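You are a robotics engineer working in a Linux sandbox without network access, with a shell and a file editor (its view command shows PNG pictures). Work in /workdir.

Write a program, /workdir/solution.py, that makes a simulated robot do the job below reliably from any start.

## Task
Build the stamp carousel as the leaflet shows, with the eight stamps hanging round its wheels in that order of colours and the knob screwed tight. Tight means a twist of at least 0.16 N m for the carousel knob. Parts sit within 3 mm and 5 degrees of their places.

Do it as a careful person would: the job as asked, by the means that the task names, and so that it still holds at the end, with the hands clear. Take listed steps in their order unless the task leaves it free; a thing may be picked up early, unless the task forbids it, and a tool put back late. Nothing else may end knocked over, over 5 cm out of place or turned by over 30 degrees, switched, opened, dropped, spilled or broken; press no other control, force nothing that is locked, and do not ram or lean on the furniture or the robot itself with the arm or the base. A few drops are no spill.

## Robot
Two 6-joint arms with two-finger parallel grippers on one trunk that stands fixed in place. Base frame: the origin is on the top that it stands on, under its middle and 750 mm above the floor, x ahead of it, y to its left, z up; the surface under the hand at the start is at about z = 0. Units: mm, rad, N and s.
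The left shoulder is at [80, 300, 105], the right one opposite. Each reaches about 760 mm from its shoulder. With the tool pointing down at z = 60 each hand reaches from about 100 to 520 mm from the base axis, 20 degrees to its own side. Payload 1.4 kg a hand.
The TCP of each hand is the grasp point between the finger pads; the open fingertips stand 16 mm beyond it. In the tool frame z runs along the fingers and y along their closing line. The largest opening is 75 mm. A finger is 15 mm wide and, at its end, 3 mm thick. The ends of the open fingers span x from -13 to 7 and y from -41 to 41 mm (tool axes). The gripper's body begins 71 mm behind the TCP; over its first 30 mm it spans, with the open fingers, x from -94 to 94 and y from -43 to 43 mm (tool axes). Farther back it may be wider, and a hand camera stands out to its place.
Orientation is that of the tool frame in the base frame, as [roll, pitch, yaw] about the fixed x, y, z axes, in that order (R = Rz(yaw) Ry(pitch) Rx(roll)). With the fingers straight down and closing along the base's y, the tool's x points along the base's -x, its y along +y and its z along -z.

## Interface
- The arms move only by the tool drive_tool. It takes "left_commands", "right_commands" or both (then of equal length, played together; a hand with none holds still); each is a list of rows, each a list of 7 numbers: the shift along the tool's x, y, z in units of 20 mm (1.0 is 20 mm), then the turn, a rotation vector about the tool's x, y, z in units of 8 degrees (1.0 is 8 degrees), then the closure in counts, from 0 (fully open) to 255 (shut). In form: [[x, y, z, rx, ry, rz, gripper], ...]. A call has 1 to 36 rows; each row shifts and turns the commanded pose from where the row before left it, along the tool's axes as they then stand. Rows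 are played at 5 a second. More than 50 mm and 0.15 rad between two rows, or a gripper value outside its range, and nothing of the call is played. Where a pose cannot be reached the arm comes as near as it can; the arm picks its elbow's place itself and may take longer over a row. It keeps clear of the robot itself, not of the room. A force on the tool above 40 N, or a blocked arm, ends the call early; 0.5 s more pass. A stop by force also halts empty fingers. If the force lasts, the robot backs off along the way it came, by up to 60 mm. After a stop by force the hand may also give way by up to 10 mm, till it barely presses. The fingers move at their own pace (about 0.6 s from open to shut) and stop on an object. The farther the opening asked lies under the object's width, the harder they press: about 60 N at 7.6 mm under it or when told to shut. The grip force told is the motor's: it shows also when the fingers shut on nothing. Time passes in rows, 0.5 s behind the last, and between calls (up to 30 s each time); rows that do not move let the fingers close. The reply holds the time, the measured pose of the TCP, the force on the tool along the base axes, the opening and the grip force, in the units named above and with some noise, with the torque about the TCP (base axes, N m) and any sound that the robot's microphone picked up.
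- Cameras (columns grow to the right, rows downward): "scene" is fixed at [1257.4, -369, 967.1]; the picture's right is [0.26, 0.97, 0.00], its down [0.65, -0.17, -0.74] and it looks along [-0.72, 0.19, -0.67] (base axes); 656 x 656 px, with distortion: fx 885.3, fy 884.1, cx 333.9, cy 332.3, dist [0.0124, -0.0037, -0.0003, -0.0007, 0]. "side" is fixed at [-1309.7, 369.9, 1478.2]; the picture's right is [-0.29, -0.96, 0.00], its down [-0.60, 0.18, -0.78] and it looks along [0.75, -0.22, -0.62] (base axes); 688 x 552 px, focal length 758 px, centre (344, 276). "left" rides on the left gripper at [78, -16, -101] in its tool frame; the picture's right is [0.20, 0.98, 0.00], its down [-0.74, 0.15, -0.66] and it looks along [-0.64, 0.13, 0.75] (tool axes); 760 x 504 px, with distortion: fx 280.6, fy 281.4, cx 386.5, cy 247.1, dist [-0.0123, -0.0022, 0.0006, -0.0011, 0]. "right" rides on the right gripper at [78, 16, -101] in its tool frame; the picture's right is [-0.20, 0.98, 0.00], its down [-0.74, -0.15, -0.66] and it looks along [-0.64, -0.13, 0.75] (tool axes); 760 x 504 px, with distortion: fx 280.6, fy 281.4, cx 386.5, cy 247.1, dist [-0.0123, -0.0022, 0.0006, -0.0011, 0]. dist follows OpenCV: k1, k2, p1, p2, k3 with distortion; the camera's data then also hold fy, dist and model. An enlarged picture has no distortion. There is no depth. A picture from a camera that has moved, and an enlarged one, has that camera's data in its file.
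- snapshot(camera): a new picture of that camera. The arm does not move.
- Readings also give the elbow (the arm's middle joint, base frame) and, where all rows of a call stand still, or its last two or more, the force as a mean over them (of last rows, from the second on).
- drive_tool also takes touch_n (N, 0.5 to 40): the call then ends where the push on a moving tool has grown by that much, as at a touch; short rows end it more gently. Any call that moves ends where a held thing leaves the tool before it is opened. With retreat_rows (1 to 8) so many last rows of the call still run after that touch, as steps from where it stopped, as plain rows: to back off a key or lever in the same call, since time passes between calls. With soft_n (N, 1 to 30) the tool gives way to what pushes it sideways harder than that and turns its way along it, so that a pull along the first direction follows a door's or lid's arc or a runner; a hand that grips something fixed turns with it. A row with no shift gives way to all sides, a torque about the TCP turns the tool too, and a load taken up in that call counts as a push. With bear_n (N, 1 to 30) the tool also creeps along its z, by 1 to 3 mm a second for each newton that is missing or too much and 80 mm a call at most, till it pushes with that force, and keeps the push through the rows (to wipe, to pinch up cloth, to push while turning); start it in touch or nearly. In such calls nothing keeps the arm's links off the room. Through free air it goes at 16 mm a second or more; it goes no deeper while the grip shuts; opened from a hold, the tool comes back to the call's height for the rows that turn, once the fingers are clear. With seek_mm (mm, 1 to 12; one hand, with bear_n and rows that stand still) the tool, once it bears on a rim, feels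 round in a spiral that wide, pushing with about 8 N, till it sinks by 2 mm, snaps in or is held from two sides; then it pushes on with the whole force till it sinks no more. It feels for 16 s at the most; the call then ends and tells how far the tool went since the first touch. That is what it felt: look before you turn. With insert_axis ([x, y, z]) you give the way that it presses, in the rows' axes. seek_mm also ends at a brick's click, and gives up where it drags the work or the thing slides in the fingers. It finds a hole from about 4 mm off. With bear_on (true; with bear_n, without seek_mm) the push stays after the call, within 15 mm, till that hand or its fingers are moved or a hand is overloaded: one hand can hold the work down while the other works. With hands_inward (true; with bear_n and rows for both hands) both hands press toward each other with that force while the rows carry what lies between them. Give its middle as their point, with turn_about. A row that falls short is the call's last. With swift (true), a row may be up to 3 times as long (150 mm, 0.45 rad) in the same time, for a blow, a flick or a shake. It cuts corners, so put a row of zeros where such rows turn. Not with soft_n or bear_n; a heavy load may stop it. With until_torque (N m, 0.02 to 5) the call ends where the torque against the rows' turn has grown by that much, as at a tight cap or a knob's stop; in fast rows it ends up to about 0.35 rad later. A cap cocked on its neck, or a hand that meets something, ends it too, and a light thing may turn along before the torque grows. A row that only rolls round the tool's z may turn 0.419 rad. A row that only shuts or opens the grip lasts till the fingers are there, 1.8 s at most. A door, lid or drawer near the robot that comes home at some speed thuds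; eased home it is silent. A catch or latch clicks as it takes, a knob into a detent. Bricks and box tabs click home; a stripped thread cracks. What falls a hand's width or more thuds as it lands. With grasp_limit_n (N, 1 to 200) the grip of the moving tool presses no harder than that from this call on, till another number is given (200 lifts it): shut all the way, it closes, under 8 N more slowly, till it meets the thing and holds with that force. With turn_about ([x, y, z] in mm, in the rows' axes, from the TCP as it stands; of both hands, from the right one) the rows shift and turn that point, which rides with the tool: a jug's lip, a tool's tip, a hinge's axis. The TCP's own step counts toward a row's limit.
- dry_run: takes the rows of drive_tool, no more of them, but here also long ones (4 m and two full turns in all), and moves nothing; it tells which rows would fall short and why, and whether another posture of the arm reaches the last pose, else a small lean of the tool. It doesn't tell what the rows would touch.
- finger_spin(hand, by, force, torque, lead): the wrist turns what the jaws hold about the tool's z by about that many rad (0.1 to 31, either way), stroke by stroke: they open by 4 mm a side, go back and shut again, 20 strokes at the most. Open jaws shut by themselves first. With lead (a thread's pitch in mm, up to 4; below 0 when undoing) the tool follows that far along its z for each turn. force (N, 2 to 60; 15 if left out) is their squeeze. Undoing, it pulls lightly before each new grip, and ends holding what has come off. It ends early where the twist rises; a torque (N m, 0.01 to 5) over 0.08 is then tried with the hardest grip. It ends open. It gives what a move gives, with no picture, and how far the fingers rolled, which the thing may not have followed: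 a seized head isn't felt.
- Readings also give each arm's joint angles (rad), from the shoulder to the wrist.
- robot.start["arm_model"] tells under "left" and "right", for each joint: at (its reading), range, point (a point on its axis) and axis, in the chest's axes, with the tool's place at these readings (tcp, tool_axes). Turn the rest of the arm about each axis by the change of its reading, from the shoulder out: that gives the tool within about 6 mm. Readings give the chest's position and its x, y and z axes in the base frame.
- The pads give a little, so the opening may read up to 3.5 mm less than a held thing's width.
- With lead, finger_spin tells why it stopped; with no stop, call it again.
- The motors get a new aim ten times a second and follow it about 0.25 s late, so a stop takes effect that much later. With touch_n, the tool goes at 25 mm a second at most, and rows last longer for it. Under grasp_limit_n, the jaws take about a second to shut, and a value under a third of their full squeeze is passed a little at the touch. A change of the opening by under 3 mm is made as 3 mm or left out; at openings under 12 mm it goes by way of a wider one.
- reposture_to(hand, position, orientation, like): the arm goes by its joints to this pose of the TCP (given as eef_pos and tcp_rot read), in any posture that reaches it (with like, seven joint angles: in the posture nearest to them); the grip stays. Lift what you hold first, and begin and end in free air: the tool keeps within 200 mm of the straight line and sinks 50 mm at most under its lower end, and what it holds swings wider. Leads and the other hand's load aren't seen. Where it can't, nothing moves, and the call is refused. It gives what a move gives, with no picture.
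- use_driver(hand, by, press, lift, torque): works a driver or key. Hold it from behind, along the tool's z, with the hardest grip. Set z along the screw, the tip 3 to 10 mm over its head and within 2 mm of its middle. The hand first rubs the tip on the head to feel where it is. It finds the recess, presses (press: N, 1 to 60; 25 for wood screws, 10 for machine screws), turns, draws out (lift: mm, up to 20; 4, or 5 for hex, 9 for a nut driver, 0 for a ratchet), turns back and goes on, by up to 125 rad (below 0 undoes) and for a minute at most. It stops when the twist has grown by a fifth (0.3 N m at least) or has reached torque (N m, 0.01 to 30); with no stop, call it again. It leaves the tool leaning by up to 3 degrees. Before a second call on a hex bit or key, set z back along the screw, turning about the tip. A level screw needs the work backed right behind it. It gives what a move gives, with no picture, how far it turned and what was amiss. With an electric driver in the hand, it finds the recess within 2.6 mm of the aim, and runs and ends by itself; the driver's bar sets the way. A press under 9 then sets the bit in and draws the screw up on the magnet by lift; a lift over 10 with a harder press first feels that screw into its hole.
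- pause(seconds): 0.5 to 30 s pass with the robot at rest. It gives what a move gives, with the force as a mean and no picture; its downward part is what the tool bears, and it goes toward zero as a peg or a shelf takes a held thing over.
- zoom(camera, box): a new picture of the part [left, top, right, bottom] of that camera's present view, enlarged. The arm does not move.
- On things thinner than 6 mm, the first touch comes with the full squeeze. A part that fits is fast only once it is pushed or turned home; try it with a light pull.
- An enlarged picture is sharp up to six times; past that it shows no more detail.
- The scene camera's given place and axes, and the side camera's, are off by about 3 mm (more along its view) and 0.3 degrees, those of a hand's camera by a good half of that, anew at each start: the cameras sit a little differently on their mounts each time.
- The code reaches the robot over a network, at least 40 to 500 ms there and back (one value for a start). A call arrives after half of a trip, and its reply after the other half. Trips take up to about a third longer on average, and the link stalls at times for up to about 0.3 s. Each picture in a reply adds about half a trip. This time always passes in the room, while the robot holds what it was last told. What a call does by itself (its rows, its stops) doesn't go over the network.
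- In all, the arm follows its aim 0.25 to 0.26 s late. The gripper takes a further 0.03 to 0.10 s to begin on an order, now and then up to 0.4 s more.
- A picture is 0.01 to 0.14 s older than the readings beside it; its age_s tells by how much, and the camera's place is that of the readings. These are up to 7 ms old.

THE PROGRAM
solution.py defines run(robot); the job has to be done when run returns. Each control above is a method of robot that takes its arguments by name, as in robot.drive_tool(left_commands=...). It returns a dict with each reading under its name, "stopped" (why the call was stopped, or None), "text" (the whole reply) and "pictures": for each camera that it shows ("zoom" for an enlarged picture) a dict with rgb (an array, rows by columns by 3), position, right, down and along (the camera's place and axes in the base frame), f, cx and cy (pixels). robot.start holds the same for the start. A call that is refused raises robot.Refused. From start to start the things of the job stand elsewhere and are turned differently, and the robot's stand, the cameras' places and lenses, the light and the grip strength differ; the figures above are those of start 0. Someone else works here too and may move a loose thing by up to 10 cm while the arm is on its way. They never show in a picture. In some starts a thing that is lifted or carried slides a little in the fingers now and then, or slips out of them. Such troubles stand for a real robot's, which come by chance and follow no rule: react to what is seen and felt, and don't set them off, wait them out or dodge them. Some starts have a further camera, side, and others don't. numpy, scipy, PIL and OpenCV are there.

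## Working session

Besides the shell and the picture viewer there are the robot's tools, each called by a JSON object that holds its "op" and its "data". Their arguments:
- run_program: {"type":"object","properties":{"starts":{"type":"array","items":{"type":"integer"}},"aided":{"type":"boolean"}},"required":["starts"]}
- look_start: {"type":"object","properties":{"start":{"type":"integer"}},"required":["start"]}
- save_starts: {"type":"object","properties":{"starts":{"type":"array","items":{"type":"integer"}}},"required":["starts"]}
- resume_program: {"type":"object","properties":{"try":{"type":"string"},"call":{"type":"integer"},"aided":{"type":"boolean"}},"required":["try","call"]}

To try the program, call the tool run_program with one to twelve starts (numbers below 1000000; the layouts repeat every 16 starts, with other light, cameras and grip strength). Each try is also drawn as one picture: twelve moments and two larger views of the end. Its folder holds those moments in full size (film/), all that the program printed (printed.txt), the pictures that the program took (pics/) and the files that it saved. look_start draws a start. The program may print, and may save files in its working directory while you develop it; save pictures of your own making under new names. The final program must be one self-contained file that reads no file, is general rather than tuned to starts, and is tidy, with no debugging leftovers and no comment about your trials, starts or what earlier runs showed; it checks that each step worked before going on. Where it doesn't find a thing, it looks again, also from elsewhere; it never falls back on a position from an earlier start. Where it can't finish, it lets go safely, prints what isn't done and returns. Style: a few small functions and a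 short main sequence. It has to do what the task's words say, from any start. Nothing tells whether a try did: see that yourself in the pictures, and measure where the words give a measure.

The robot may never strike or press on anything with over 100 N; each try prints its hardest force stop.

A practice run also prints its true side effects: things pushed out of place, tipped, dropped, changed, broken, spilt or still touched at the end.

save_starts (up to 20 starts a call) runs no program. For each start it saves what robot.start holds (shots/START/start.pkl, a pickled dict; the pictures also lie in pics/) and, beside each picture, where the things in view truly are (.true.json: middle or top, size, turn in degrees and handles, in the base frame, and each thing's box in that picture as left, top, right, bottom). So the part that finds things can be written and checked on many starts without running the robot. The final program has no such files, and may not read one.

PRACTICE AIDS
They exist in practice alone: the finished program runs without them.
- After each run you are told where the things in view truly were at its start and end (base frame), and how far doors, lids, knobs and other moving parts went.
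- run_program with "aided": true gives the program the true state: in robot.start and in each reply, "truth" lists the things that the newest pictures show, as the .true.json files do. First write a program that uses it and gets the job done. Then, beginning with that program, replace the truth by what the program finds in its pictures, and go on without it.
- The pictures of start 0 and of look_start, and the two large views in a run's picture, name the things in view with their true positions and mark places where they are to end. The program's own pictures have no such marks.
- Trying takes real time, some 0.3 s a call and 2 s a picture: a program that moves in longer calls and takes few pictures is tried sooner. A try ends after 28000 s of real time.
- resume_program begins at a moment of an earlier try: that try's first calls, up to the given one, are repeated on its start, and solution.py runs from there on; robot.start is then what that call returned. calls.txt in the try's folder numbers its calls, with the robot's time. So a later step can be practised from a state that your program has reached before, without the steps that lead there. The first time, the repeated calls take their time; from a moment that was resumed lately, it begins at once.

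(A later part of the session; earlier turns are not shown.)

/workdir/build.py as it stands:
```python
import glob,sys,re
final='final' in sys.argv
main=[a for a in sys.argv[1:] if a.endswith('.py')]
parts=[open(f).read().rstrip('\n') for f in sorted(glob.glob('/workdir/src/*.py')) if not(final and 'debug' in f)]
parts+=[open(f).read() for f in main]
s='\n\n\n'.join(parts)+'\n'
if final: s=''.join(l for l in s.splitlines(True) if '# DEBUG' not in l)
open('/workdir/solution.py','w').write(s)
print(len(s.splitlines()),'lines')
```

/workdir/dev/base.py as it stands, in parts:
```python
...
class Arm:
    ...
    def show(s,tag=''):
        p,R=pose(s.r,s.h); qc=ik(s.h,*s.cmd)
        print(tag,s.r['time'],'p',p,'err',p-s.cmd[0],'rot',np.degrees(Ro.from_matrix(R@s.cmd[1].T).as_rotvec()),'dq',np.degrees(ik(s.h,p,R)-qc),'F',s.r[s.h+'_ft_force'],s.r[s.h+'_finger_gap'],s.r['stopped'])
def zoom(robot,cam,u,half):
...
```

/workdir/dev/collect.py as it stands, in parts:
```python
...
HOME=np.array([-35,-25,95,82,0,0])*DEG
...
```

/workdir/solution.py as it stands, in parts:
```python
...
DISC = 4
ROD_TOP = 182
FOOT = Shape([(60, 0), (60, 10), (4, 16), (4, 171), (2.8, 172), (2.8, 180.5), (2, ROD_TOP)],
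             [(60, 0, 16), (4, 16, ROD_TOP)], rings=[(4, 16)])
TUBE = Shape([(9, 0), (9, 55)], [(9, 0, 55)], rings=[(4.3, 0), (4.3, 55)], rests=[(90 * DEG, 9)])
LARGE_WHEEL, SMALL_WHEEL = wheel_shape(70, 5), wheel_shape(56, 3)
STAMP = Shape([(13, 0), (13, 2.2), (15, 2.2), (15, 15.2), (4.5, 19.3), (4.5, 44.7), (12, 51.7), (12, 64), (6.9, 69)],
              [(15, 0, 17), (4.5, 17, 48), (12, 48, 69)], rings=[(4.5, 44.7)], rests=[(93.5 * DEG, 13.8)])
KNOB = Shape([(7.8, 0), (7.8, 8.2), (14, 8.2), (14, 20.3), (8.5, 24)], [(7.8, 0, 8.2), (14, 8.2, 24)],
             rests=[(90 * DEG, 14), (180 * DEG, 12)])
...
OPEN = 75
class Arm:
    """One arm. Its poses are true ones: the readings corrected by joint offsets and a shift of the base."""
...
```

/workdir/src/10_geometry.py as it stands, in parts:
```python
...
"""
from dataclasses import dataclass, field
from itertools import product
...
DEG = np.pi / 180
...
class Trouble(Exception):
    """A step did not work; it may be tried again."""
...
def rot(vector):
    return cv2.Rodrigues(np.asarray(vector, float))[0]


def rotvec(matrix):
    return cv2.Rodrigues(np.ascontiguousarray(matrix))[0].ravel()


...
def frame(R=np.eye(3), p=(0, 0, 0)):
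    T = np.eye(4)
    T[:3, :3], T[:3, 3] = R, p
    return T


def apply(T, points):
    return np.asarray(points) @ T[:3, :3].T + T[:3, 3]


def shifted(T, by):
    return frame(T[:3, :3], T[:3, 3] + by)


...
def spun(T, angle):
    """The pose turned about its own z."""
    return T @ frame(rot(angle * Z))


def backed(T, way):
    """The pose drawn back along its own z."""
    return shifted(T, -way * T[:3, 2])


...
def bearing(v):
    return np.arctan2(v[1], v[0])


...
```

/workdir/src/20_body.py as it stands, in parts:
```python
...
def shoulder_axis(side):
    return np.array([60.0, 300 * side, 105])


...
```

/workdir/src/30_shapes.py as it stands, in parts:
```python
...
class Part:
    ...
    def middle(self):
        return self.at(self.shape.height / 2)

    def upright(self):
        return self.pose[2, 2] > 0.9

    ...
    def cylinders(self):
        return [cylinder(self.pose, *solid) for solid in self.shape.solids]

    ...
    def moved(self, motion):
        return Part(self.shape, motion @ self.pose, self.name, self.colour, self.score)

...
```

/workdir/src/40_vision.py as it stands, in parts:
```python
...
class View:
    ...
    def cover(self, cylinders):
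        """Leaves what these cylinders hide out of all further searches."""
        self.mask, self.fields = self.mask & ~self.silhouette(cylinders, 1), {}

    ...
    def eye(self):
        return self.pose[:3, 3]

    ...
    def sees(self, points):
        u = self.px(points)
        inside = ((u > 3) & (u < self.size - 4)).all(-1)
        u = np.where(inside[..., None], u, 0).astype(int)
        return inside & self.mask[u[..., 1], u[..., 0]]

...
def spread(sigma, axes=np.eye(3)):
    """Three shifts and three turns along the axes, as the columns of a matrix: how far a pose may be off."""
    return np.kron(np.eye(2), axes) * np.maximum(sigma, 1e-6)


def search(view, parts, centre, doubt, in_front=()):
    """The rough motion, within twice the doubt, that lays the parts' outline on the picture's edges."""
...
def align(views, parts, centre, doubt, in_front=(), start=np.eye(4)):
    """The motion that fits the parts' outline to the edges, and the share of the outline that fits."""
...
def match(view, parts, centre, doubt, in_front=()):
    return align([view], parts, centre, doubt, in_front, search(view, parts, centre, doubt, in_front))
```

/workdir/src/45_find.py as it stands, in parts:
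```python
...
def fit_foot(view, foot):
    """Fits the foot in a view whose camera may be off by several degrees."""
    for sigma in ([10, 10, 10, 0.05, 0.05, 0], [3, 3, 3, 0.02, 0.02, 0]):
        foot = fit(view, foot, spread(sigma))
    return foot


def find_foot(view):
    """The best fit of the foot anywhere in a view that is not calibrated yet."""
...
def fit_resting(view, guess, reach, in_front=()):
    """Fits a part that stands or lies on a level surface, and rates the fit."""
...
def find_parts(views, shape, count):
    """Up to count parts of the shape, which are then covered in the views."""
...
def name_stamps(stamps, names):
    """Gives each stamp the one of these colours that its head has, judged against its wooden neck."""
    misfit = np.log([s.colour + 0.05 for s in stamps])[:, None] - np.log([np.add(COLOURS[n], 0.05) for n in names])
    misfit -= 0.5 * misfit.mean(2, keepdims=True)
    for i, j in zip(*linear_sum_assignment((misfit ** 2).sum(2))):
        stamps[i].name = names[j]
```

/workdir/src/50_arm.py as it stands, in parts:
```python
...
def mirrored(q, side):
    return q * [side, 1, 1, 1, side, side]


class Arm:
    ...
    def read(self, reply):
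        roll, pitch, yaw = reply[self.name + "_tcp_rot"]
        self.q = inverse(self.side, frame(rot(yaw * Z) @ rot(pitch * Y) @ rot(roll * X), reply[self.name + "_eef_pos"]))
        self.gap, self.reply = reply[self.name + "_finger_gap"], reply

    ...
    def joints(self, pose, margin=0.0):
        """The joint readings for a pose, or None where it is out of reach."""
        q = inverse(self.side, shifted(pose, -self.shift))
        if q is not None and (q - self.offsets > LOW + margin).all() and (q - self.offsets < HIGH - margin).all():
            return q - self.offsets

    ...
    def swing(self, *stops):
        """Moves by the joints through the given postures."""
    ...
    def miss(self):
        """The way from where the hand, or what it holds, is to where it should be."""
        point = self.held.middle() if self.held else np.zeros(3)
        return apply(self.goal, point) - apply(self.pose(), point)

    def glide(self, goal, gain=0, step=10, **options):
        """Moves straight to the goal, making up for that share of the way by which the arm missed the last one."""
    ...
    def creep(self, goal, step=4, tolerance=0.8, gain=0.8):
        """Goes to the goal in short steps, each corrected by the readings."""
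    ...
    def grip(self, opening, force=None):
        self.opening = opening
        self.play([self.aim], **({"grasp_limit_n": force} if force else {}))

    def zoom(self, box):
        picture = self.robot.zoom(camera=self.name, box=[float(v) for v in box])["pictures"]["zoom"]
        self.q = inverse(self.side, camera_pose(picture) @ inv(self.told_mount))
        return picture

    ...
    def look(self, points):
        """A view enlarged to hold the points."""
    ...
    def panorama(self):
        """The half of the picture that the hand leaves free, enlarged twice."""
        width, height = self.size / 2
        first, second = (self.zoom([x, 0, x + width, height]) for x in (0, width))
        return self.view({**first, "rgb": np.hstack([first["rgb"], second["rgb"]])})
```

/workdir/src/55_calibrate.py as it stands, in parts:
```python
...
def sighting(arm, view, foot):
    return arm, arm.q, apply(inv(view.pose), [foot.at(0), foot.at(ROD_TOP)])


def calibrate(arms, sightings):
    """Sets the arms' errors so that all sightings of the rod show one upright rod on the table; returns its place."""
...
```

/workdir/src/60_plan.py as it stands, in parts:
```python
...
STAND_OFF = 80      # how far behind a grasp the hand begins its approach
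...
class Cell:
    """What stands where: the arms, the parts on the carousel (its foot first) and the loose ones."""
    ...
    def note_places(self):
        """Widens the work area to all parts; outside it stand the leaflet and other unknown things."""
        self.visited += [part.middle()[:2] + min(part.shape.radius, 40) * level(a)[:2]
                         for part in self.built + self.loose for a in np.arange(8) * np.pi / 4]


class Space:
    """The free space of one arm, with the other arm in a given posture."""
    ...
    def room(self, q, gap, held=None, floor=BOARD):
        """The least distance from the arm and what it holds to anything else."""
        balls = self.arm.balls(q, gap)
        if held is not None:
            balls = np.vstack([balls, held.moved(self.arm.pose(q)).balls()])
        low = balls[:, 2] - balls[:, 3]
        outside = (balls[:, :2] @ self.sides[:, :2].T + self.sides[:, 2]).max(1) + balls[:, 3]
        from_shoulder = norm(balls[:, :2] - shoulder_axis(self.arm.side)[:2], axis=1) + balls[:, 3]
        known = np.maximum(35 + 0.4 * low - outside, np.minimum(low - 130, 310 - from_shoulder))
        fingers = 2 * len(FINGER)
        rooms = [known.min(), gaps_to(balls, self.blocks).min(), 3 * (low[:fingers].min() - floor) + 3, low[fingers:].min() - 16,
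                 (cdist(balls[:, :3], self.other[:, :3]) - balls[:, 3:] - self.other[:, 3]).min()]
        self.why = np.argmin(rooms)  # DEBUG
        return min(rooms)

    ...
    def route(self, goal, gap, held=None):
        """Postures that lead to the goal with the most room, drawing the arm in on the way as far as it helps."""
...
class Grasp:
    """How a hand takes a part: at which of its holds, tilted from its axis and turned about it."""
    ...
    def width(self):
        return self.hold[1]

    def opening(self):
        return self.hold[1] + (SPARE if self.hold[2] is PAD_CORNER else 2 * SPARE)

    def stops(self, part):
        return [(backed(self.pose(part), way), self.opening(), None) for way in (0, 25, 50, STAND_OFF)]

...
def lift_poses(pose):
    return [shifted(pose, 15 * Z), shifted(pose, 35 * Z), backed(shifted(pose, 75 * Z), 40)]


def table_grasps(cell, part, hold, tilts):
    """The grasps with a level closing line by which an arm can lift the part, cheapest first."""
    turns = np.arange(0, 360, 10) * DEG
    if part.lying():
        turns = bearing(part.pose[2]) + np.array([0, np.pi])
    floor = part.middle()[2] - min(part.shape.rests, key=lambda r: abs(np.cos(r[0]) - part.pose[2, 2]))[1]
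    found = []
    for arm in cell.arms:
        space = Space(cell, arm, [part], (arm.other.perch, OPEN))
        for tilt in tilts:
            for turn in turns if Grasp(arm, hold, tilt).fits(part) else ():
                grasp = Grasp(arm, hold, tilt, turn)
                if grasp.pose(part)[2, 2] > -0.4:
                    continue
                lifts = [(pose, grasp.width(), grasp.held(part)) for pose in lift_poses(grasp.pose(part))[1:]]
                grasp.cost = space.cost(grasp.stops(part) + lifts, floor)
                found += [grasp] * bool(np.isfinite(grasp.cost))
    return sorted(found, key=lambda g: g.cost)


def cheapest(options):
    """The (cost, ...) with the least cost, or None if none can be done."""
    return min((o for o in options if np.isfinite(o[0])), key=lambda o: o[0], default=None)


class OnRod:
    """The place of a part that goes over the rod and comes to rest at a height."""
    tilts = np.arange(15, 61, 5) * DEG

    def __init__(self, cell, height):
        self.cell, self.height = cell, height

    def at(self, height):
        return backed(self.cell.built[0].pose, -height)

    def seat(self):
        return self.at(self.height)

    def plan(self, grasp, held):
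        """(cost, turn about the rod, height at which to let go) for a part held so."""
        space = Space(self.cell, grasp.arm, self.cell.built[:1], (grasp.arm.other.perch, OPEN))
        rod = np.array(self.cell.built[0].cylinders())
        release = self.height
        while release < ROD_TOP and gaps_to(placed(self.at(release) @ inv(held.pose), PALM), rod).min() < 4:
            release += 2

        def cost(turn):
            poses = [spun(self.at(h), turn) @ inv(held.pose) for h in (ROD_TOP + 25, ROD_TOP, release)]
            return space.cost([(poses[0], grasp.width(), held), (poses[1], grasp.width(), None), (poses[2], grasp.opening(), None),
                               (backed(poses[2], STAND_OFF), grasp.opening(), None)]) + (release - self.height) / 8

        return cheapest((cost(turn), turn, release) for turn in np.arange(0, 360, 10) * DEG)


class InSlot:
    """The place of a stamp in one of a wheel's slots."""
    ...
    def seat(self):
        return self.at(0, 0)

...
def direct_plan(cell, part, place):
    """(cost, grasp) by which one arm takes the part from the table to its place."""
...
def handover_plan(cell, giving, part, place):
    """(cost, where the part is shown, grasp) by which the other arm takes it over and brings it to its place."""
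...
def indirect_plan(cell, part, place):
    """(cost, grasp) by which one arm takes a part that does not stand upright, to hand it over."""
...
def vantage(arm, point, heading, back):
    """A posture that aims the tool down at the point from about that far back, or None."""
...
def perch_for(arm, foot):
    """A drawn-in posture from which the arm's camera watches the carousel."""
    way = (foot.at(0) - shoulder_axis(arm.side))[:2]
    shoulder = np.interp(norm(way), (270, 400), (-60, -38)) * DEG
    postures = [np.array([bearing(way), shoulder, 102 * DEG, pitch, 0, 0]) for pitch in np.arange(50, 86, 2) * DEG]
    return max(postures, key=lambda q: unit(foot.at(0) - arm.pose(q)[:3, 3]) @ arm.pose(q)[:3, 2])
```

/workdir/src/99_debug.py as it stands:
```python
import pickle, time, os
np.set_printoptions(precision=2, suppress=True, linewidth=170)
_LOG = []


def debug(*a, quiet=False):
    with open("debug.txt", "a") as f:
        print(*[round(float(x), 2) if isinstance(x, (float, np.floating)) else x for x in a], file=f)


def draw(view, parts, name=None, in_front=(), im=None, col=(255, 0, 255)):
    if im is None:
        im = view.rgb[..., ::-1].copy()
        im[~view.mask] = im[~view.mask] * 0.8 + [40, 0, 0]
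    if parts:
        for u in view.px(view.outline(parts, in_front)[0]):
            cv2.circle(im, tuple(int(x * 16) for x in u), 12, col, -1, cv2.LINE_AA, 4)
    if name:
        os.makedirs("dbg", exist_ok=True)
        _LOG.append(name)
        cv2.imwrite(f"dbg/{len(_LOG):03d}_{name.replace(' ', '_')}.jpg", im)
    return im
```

```bash
cd /workdir && python3 - <<'E'
s=open('src/60_plan.py').read()
s=s.replace('''        known = np.maximum(35 + 0.4 * low - outside, np.minimum(low - 130, 310 - from_shoulder))
''','''        known = np.maximum(35 + 0.4 * low - outside, np.minimum(low - 130, 310 - from_shoulder)).min()
        known = max(known, 12 * np.exp(min(known - 12, 0) / 45))
''').replace("rooms = [known.min(),","rooms = [known,")
s=s.replace("turns = bearing(part.pose[2]) + np.array([0, np.pi])","turns = bearing(part.pose[2]) + np.array([0, 12, -12, 180, 192, 168]) * DEG")
open('src/60_plan.py','w').write(s)
E
cat > src/70_see.py <<'E'
# ---------------------------------------------------------------- looking about

SURVEY = np.array([[-71, -31, 107, 80, 16, 95], [2, -35, 103, 82, 0, 76], [5, -31, 106, 81, -12, -49],
                   [30, -10, 100, 83, -12, -50], [52, -14, 121, 76, 62, -74], [22, -41, 127, 74, 53, -109]]) * DEG


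def travel(cell, arm, goal, without=()):
    if goal is None:
        raise Trouble("a place is out of reach")
    arm.swing(*Space(cell, arm, without).route(goal, max(arm.gap, arm.opening), arm.held))


def first_sight(cell):
    """Sightings of the foot from wherever it first shows."""
    for turn, least in product((0, -25, 25), (0.7,)):
        found = []
        for arm in cell.arms:
            goal = mirrored(HOME + [turn * DEG, 0, 0, 0, 0, 0], arm.side)
            arm.swing(np.r_[arm.aim[0], goal[1:]], goal)
            view = arm.view(arm.zoom([0, 0, *arm.size]))
            if foot := find_foot(view):
                found.append((foot.score, sighting(arm, view, foot)))
                draw(view, [foot], "first sight")  # DEBUG
        score, seen = max(found, key=lambda f: f[0], default=(0, None))
        debug("first sight", [f[0] for f in found])  # DEBUG
        if score > least:
            return [seen]
    raise Trouble("the foot is not to be seen")


def get_bearings(cell):
    """Finds the foot, and calibrates both arms on it."""
    sightings = first_sight(cell)
    cell.built = [Part(FOOT, frame(p=calibrate(cell.arms, sightings)))]
    cell.note_places()
    for arm in sorted(cell.arms, key=lambda a: a is not sightings[0][0]):
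        for aside, back in ((0, 200), (-35, 150), (35, 150), (0, 100)):
            foot = cell.built[0]
            q = vantage(arm, foot.at(0), bearing(foot.at(0) - shoulder_axis(arm.side)) + aside * DEG, back)
            if q is None or Space(cell, arm).room(q, OPEN) < 20:
                continue
            travel(cell, arm, q)
            known = any(seen[0] is arm for seen in sightings)
            view = arm.look(foot.box(20)) if known else arm.view(arm.zoom([0, 0, *arm.size]))
            seen = fit_foot(view, foot) if known else find_foot(view)
            draw(view, [seen], "bearings")  # DEBUG
            if seen and seen.score > 0.65:
                sightings.append(sighting(arm, view, seen))
                foot.pose = frame(p=calibrate(cell.arms, sightings))
        arm.perch = perch_for(arm, cell.built[0])
        travel(cell, arm, arm.perch)
    return sightings


def panoramas(cell, shift=0.0):
    """(arm, postures of both arms, picture) from each survey posture; shift turns these a little."""
    taken = []
    for arm in cell.arms:
        for q in SURVEY + [shift, 0, 0, 0, 0, 0]:
            if Space(cell, arm).room(mirrored(q, arm.side), OPEN) > 15:
                travel(cell, arm, mirrored(q, arm.side))
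                taken.append((arm, arm.panorama(), arm.q, arm.other.q))
        travel(cell, arm, arm.perch)
    return taken


def recalibrate(cell, taken, sightings):
    """Adds the panoramas' sightings of the bare foot to the calibration, and moves their cameras to match."""
    foot = cell.built[0]
    for arm, view, q, _ in taken:
        if view.sees(foot.at(np.array([[0], [100]]))).all() and (seen := fit_foot(view, foot)).score > 0.7:
            sightings.append((arm, q, sighting(arm, view, seen)[2]))
    foot.pose = frame(p=calibrate(cell.arms, sightings))
    for arm, view, q, _ in taken:
        view.pose = arm.pose(q) @ arm.mount


def survey(cell, sightings=None):
    """Finds the parts that are neither on the carousel nor in a hand; looks again while some are missing."""
    placed_already = cell.built + [arm.held for arm in cell.arms if arm.held]
    names = [name for name in COLOURS if name not in [p.name for p in placed_already]]
    counts = {shape: count - sum(p.shape is shape for p in placed_already)
              for shape, count in ((LARGE_WHEEL, 1), (SMALL_WHEEL, 1), (STAMP, 8), (TUBE, 2), (KNOB, 1))}
    taken = []
    for shift in (0, 0.2, -0.2):
        taken += panoramas(cell, shift)
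        if sightings and not shift:
            recalibrate(cell, taken, sightings)
        views = [copy(view) for _, view, _, _ in taken]
        for view in views:
            view.cover(np.vstack([p.cylinders() for p in cell.built]))
        cell.loose = [part for shape, count in counts.items() for part in find_parts(views, shape, count)]
        if len(cell.loose) == sum(counts.values()):
            break
    if stamps := [p for p in cell.loose if p.shape is STAMP]:
        name_stamps(stamps, names)
    cell.note_places()
    for p in cell.loose: debug("found", p.name or p.shape.height, p.middle(), p.pose[:3, 2], p.score)  # DEBUG
    for view in views: draw(view, cell.loose, "survey")  # DEBUG


def spot(cell, arm, part, reach):
    """Looks at a part that is to be taken and updates its pose; returns how far it was off."""
    view = arm.look(part.box(15 + 2 * reach))
    others = [p for p in cell.built + cell.loose if p is not part]
    if arm.other.held:
        seen = fit(view, part, spread([reach] * 3 + [0.01 * reach] * 2 + [0], part.pose[:3, :3]), others)
    else:
        seen = fit_resting(view, part, reach, others)
    draw(view, [seen], "spot", others)  # DEBUG
    debug("spot", arm.name, seen.score, seen.middle() - part.middle(), "in hand", apply(inv(arm.pose()), seen.middle()))  # DEBUG
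    if seen.score < 0.5:
        raise Trouble("a part is not where it was")
    moved, part.pose = norm(seen.middle() - part.middle()), seen.pose
    return moved


def look_at_load(cell, arm, reach=2.0):
    """Finds how the held part sits in the fingers."""
    load = arm.load()[0]
    view = arm.look(load.box(15))
    doubt = spread(np.array([1, 0.5, 1, 0.01, 0.04, 0.015]) * reach, arm.pose()[:3, :3])
    motion, share = match(view, [load], arm.pose()[:3, 3], doubt)
    draw(view, [load.moved(motion)], "load")  # DEBUG
    debug("load", arm.name, share, apply(inv(arm.pose()) @ motion, load.middle()) - arm.held.middle(), rotvec(motion[:3, :3]) @ arm.pose()[:3, :3] / DEG)  # DEBUG
    if share > 0.45:
        arm.held = load.moved(inv(arm.pose()) @ motion)
    return share


def wheel_groups(cell):
    """Each wheel on the carousel with the stamps that hang on it."""
    return [[wheel] + [p for p in cell.built if p.shape is STAMP and abs(p.at(46)[2] - wheel.at(DISC)[2]) < 25]
            for wheel in cell.built if wheel.shape.slots]


def move_all(parts, motion):
    for part in parts:
        part.pose = motion @ part.pose


def register(cell, view, focus, in_front, reach):
    """Moves the model of the carousel onto the view and turns its wheels to match; returns the share that fits."""
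    foot = cell.built[0]
    doubt = spread(np.array([1, 1, 1, 0.003, 0.003, 0]) * reach)
    motion = search(view, cell.built, focus, doubt, in_front) if reach > 2 else np.eye(4)
    for _ in range(2):
        move_all(cell.built, align([view], cell.built, focus, doubt, in_front, motion)[0])
        motion = np.eye(4)
        for group in wheel_groups(cell):
            others = [*in_front, *(p for p in cell.built if p not in group)]
            turn, share = match(view, group, foot.at(0), spread([0, 0, 0, 0, 0, 0.02 * reach], foot.pose[:3, :3]), others)
            if share > 0.4:
                move_all(group, turn)
    motion, share = align([view], cell.built, focus, doubt, in_front)
    move_all(cell.built, motion)
    return share


def measure(cell, arm, focus, reach=1.5):
    """Finds the carousel and the held part as the arm sees them, with the other arm's camera as a second eye."""
    foot, load = cell.built[0], arm.load()
    points = np.vstack([p.box(10) for p in cell.built[1:] + load] + [foot.at(h) + 65 * d for h in (0, 10) for d in (X, Y, -X, -Y)])
    views = [arm.look(np.vstack([points, foot.at(ROD_TOP + 10)]))]
    before = foot.at(ROD_TOP)  # DEBUG
    share = register(cell, views[0], focus, load, reach)
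    debug("register", arm.name, share, foot.at(ROD_TOP) - before, foot.pose[:2, 2] / DEG)  # DEBUG
    draw(views[0], cell.built, "register", load)  # DEBUG
    if share < 0.45:
        raise Trouble("the carousel is not where it was")
    if not load:
        return share
    second = arm.other.look(np.vstack([points, foot.at(ROD_TOP + 10)]))
    error, share = match(second, cell.built, focus, spread([4, 4, 4, 0.012, 0.012, 0.012]), load)
    if share > 0.5:
        views.append(arm.other.view(second.picture, inv(error)))
    doubt = spread(np.array([1, 0.7, 1, 0.01, 0.03, 0.015]) * reach, arm.pose()[:3, :3])
    rough = search(views[0], load, arm.pose()[:3, 3], doubt, cell.built)
    motion, fits = align(views, load, arm.pose()[:3, 3], doubt, cell.built, rough)
    debug("  second", share, apply(error, focus) - focus, "held", fits, apply(inv(arm.pose()) @ motion, load[0].middle()) - arm.held.middle(), rotvec(motion[:3, :3]) @ arm.pose()[:3, :3] / DEG)  # DEBUG
    for view in views: draw(view, [load[0].moved(motion)], "measure", cell.built, draw(view, cell.built, None, load, None, (0, 255, 0)))  # DEBUG
    if fits < 0.4:
        raise Trouble("the part in the fingers is not to be made out")
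    arm.held = load[0].moved(inv(arm.pose()) @ motion)
    return fits
E
cat > src/80_act.py <<'E'
# ---------------------------------------------------------------- handling the parts

SQUEEZE = 25


def take(cell, grasp, part):
    """Brings the fingers round the part, looking on the way, and shuts them."""
    arm = grasp.arm
    arm.opening = grasp.opening()
    travel(cell, arm, arm.joints(backed(grasp.pose(part), STAND_OFF)))
    if spot(cell, arm, part, 6) > 8 and not np.isfinite(Space(cell, arm, [part]).cost(grasp.stops(part), -20)):
        raise Trouble("a part has moved out of reach")
    arm.glide(backed(grasp.pose(part), 60))
    arm.creep(backed(grasp.pose(part), 32), step=14, tolerance=3)
    spot(cell, arm, part, 2.5)
    arm.creep(grasp.pose(part), step=6, tolerance=1)
    spot(cell, arm, part, 1.5)
    if norm((grasp.pose(part) - arm.pose())[:3, 3]) > 1.6:
        arm.creep(grasp.pose(part), tolerance=1)
    arm.grip(0, SQUEEZE)
    debug("gripped", arm.name, arm.gap, grasp.width(), arm.reply[arm.name + "_gripper_force"], "off", apply(inv(arm.pose()), grasp.pose(part)[:3, 3]))  # DEBUG
    if not -5 < arm.gap - grasp.width() < 2.5:
        raise Trouble("the fingers did not shut on the part")
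    held = part.moved(inv(arm.pose()))
    arm.held, arm.grasp = held.moved(frame(p=-held.at(grasp.hold[0])[1] * Y)), grasp


def pick(cell, grasp, part):
    arm = grasp.arm
    take(cell, grasp, part)
    cell.loose.remove(part)
    for pose, step in zip(lift_poses(arm.pose()), (4, 7, 15)):
        arm.glide(pose, step=step) if step > 4 else arm.glide(shifted(arm.goal, 15 * Z), step=step)
    look_at_load(cell, arm)


def let_go(arm, spare=10):
    arm.grip(arm.grasp.width() + spare)
    part, arm.held = arm.load()[0], None
    return part


def hand_over(cell, giver, place):
    """Passes the held part to the other arm, which takes it the way it has to be fitted."""
    travel(cell, giver, giver.perch)
    plan = handover_plan(cell, giver.grasp, giver.load()[0], place)
    if not plan:
        raise Trouble("no way to hand the part over")
    _, shown, taking = plan
    travel(cell, giver, giver.joints(giver.grasp.pose(shown)))
    look_at_load(cell, giver)
    part = giver.load()[0]
    take(cell, taking, part)
    let_go(giver)
    giver.glide(backed(giver.goal, 60))
    taking.arm.glide(backed(taking.arm.goal, 30))
    travel(cell, giver, giver.perch)
    look_at_load(cell, taking.arm)
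    return taking.arm


def thread(cell, arm, place):
    """Puts the held part over the rod and lowers it as far as the hand can."""
    plan = place.plan(arm.grasp, arm.held)
    if not plan:
        raise Trouble("the rod is out of reach")
    _, turn, release = plan

    def over(height):
        return spun(place.at(height), turn) @ inv(arm.held.pose)

    travel(cell, arm, arm.joints(over(ROD_TOP + 25)))
    for height, reach in ((14, 4), (5, 1.5), (3, 1), (3, 1), (3, 1)):
        measure(cell, arm, place.at(ROD_TOP)[:3, 3], reach)
        off = apply(inv(place.at(ROD_TOP)), arm.load()[0].at(0))
        debug("over the rod", off, (inv(place.at(0)) @ arm.load()[0].pose)[:2, 2] / DEG)  # DEBUG
        if norm(off[:2]) < 0.9 and off[2] < 7:
            break
        arm.creep(over(ROD_TOP + height), step=3, tolerance=0.6)
    arm.creep(over(ROD_TOP - 2), step=3, tolerance=9, gain=np.array([0.8, 0.8, 0]))
    arm.glide(over(ROD_TOP - 18), step=2)
    debug("entered", arm.miss(), arm.reply[arm.name + "_ft_force"])  # DEBUG
    measure(cell, arm, place.at(ROD_TOP)[:3, 3], 2.5)
    off = apply(inv(place.at(ROD_TOP)), arm.load()[0].at(0))
    debug("on the rod", off)  # DEBUG
    if off[2] > -9 or norm(off[:2]) > 3:
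        raise Trouble("the part did not go over the rod")
    arm.glide(shifted(arm.goal, (release - ROD_TOP - off[2]) * place.at(0)[:3, 2]), step=5)
    debug("lowered", release, arm.miss(), arm.reply[arm.name + "_ft_force"])  # DEBUG
    part = let_go(arm, 14)
    part.pose = backed(spun(place.seat(), bearing((inv(place.seat()) @ part.pose)[:, 0])), 0)
    arm.glide(backed(arm.goal, STAND_OFF))
    return part


def hang(cell, arm, place):
    """Slides the held stamp into its slot and lowers it into the seat."""
    plan = place.plan(arm.grasp, arm.held)
    if not plan:
        raise Trouble("the slot is out of reach")

    def at(out, up):
        return spun(place.at(out, up), plan[1]) @ inv(arm.held.pose)

    travel(cell, arm, arm.joints(at(50, 15)))
    for out, reach in ((29, 4), (19, 1.5)):
        measure(cell, arm, place.at(0, 46)[:3, 3], reach)
        debug("before the slot", apply(inv(place.seat()), arm.load()[0].at(40)) - 40 * Z)  # DEBUG
        arm.creep(at(out, 8), step=5, tolerance=0.8)
    arm.creep(at(10, 8), step=4, tolerance=9)
    for _ in range(3):
        arm.creep(at(-0.5, 7), step=3.5, tolerance=1.5, gain=0.5)
        measure(cell, arm, place.at(0, 46)[:3, 3])
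        off = apply(inv(place.seat()), arm.load()[0].at(40)) - 40 * Z
        debug("in the slot", off, arm.miss())  # DEBUG
        if norm(off[:2]) < 1.7:
            break
    else:
        raise Trouble("the stamp did not go into its slot")
    arm.creep(at(0, 2), step=3, tolerance=2, gain=0.5)
    part = let_go(arm)
    part.pose = place.seat()
    arm.glide(backed(arm.goal, 60))
    return part


def check_seated(cell, arm, part):
    """Looks at a part just fitted; returns how far it is from its seat."""
    view = arm.look(np.vstack([p.box(10) for p in cell.built]))
    register(cell, view, part.middle(), [part], 2.5)
    doubt = spread([1, 1, 2, 0.02, 0.02, 0.05 if part.shape.slots else 0], part.pose[:3, :3])
    seen = fit(view, part, doubt, cell.built)
    draw(view, [seen], "seated", cell.built)  # DEBUG
    debug("seated", part.name, seen.score, apply(inv(part.pose), seen.at(0)), (inv(part.pose) @ seen.pose)[:2, 2] / DEG)  # DEBUG


def fetch(cell, parts, place):
    """Takes the handiest of the parts; returns the arm that holds it ready for its place."""
    plan = cheapest((*plan, part) for part in parts if (plan := direct_plan(cell, part, place)))
    if plan:
        debug("plan", plan[2].name, plan[0], plan[1].arm.name, plan[1].tilt / DEG)  # DEBUG
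        pick(cell, *plan[1:])
        return plan[1].arm
    plan = cheapest((*plan, part) for part in parts if (plan := indirect_plan(cell, part, place)))
    if not plan:
        raise Trouble("no way to take the part")
    debug("indirect plan", plan[2].name, plan[0], plan[1].arm.name, plan[1].tilt / DEG)  # DEBUG
    pick(cell, *plan[1:])
    return hand_over(cell, plan[1].arm, place)


def straighten(cell):
    """Stands the model of the carousel upright on the table again, where the last look had it."""
    foot = cell.built[0]
    move_all(cell.built, frame(rot(bearing(foot.pose[:, 0]) * Z), foot.at(90) * [1, 1, 0]) @ inv(foot.pose))


def fit_part(cell, parts, place, put):
    arm = fetch(cell, parts, place)
    part = put(cell, arm, place)
    cell.built.append(part)
    measure(cell, arm, part.middle(), 2.5)
    travel(cell, arm, arm.perch)
    straighten(cell)


def slots_for(cell, wheel, names):
    """The slot for each colour, counter-clockwise in the given order, turned so that the arms reach them best."""
    def cost(name, slot):
        stamp = next((p for p in cell.loose if p.name == name), None)
        if stamp is None:
            return 0
        place = InSlot(cell, wheel, slot)
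        plan = direct_plan(cell, stamp, place) if stamp.upright() else indirect_plan(cell, stamp, place)
        return plan[0] if plan else 1000

    first = min(range(len(names)), key=lambda k: sum(cost(name, k + i) for i, name in enumerate(names)))
    return {name: first + i for i, name in enumerate(names)}
E
sed -i 's/^from dataclasses import dataclass, field/from copy import copy\nfrom dataclasses import dataclass/' src/10_geometry.py
cat >> src/99_debug.py <<'E'


def truth_of(robot_reply, shape_name):
    return [t for t in robot_reply.get("truth", []) if shape_name in t["name"]]


def save_state(cell, tag):
    robot = cell.arms[0].robot
    shapes = {id(globals()[n]): n for n in ("FOOT", "TUBE", "STAMP", "KNOB", "LARGE_WHEEL", "SMALL_WHEEL")}
    enc = lambda p: p and (shapes[id(p.shape)], p.pose, p.name, p.colour)
    arms = [{**{k: v for k, v in vars(a).items() if k not in ("robot", "other", "held", "grasp", "reply", "lens")}, "held": enc(a.held),
             "lens": {k: v for k, v in a.lens.items() if k != "rgb"},
             "grasp": a.grasp and (a.grasp.hold, a.grasp.tilt, a.grasp.turn)} for a in cell.arms]
    pickle.dump((arms, [enc(p) for p in cell.built], [enc(p) for p in cell.loose], cell.visited), open(f"state_{tag}.pkl", "wb"))
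    debug("=== state", tag, "time", cell.arms[0].reply["time"], cell.arms[1].reply["time"], "real", round(time.time() - _T0))


def load_state(robot, path):
    arms, built, loose, visited = pickle.load(open(path, "rb"))
    dec = lambda e: e and Part(globals()[e[0]], *e[1:])
    cell = Cell.__new__(Cell)
    cell.arms, cell.built, cell.loose, cell.visited = [Arm.__new__(Arm) for a in arms], [dec(e) for e in built], [dec(e) for e in loose], visited
    for a, d, o in zip(cell.arms, arms, cell.arms[::-1]):
        vars(a).update(d, robot=robot, other=o, held=dec(d["held"]), grasp=d["grasp"] and Grasp(a, *d["grasp"]), reply={"time": 0})
    return cell


_T0 = time.time()
E
cat > dev/main1.py <<'E'
def run(robot):
    cell = Cell(robot)
    try:
        survey(cell, get_bearings(cell))
        save_state(cell, "survey")
        for shape, height in ((TUBE, 16), (LARGE_WHEEL, 71)):
            fit_part(cell, [p for p in cell.loose if p.shape is shape], OnRod(cell, height), thread)
            save_state(cell, f"rod{height}")
        wheel = cell.built[-1]
        for name, slot in slots_for(cell, wheel, ("red", "blue", "green", "yellow", "black")).items():
            fit_part(cell, [p for p in cell.loose if p.name == name], InSlot(cell, wheel, slot), hang)
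            save_state(cell, name)
    except Trouble as t:
        print("trouble", t)
E
python3 build.py dev/main1.py
```

```text
1526 lines
```

{"op": "run_program", "data": {"starts": [3], "aided": true}}

```text
start 3: the program ran to its end; ended at 160 s after 121 calls; force stops 0; side effects: sc spacer low is still touched; picture: runs/013_start3/film.png
truly, at the start (base frame, mm): carousel foot middle [339.0, -49.0, 91.0], turned -143.0 degrees; spacer tube middle [141.0, 8.0, 36.0], turned 114.0 degrees; large stamp wheel middle [253.0, 147.0, 19.0], turned -45.0 degrees; urgent stamp middle [455.0, -228.0, 43.0], turned -44.0 degrees; shipped stamp middle [173.0, -25.0, 43.0], turned -45.0 degrees; checked stamp middle [456.0, -320.0, 43.0], turned -44.0 degrees; draft stamp middle [62.0, 145.0, 35.0], turned -60.0 degrees; void stamp middle [163.0, 89.0, 43.0], turned 83.0 degrees; spacer tube middle [527.0, -340.0, 36.0], turned -44.0 degrees; small stamp wheel middle [599.0, -131.0, 19.0], turned 41.0 degrees; filed stamp middle [219.0, 21.0, 43.0], turned -45.0 degrees; received stamp middle [409.0, -274.0, 43.0], turned -44.0 degrees; export stamp middle [655.0, -234.0, 43.0], turned -9.0 degrees; carousel knob middle [595.0, -280.0, 20.0], turned -44.0 degrees; tape roll middle [403.0, 382.0, 24.0], turned -135.0 degrees; right stamp board middle [533.0, -241.0, 12.0], turned -44.0 degrees
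truly, at the end (base frame, mm): carousel foot middle [356.0, -71.0, 104.0], turned -145.0 degrees; spacer tube middle [371.0, -96.0, 197.0], turned 148.0 degrees; large stamp wheel middle [253.0, 147.0, 19.0], turned -45.0 degrees; urgent stamp middle [455.0, -228.0, 43.0], turned -44.0 degrees; shipped stamp middle [173.0, -25.0, 43.0], turned -45.0 degrees; checked stamp middle [456.0, -320.0, 43.0], turned -44.0 degrees; draft stamp middle [62.0, 145.0, 35.0], turned -60.0 degrees; void stamp middle [163.0, 89.0, 43.0], turned 83.0 degrees; spacer tube middle [527.0, -340.0, 36.0], turned -44.0 degrees; small stamp wheel middle [599.0, -131.0, 19.0], turned 41.0 degrees; filed stamp middle [219.0, 21.0, 43.0], turned -45.0 degrees; received stamp middle [409.0, -274.0, 43.0], turned -44.0 degrees; export stamp middle [655.0, -234.0, 43.0], turned -9.0 degrees; carousel knob middle [595.0, -280.0, 20.0], turned -44.0 degrees; right stamp board middle [533.0, -241.0, 12.0], turned -44.0 degrees; left stamp board middle [205.0, 99.0, 12.0], turned -45.0 degrees
trouble the left arm was stopped: stopped in row 32 (left hand): the arm was blocked; the commanded pose is now the measured one
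```

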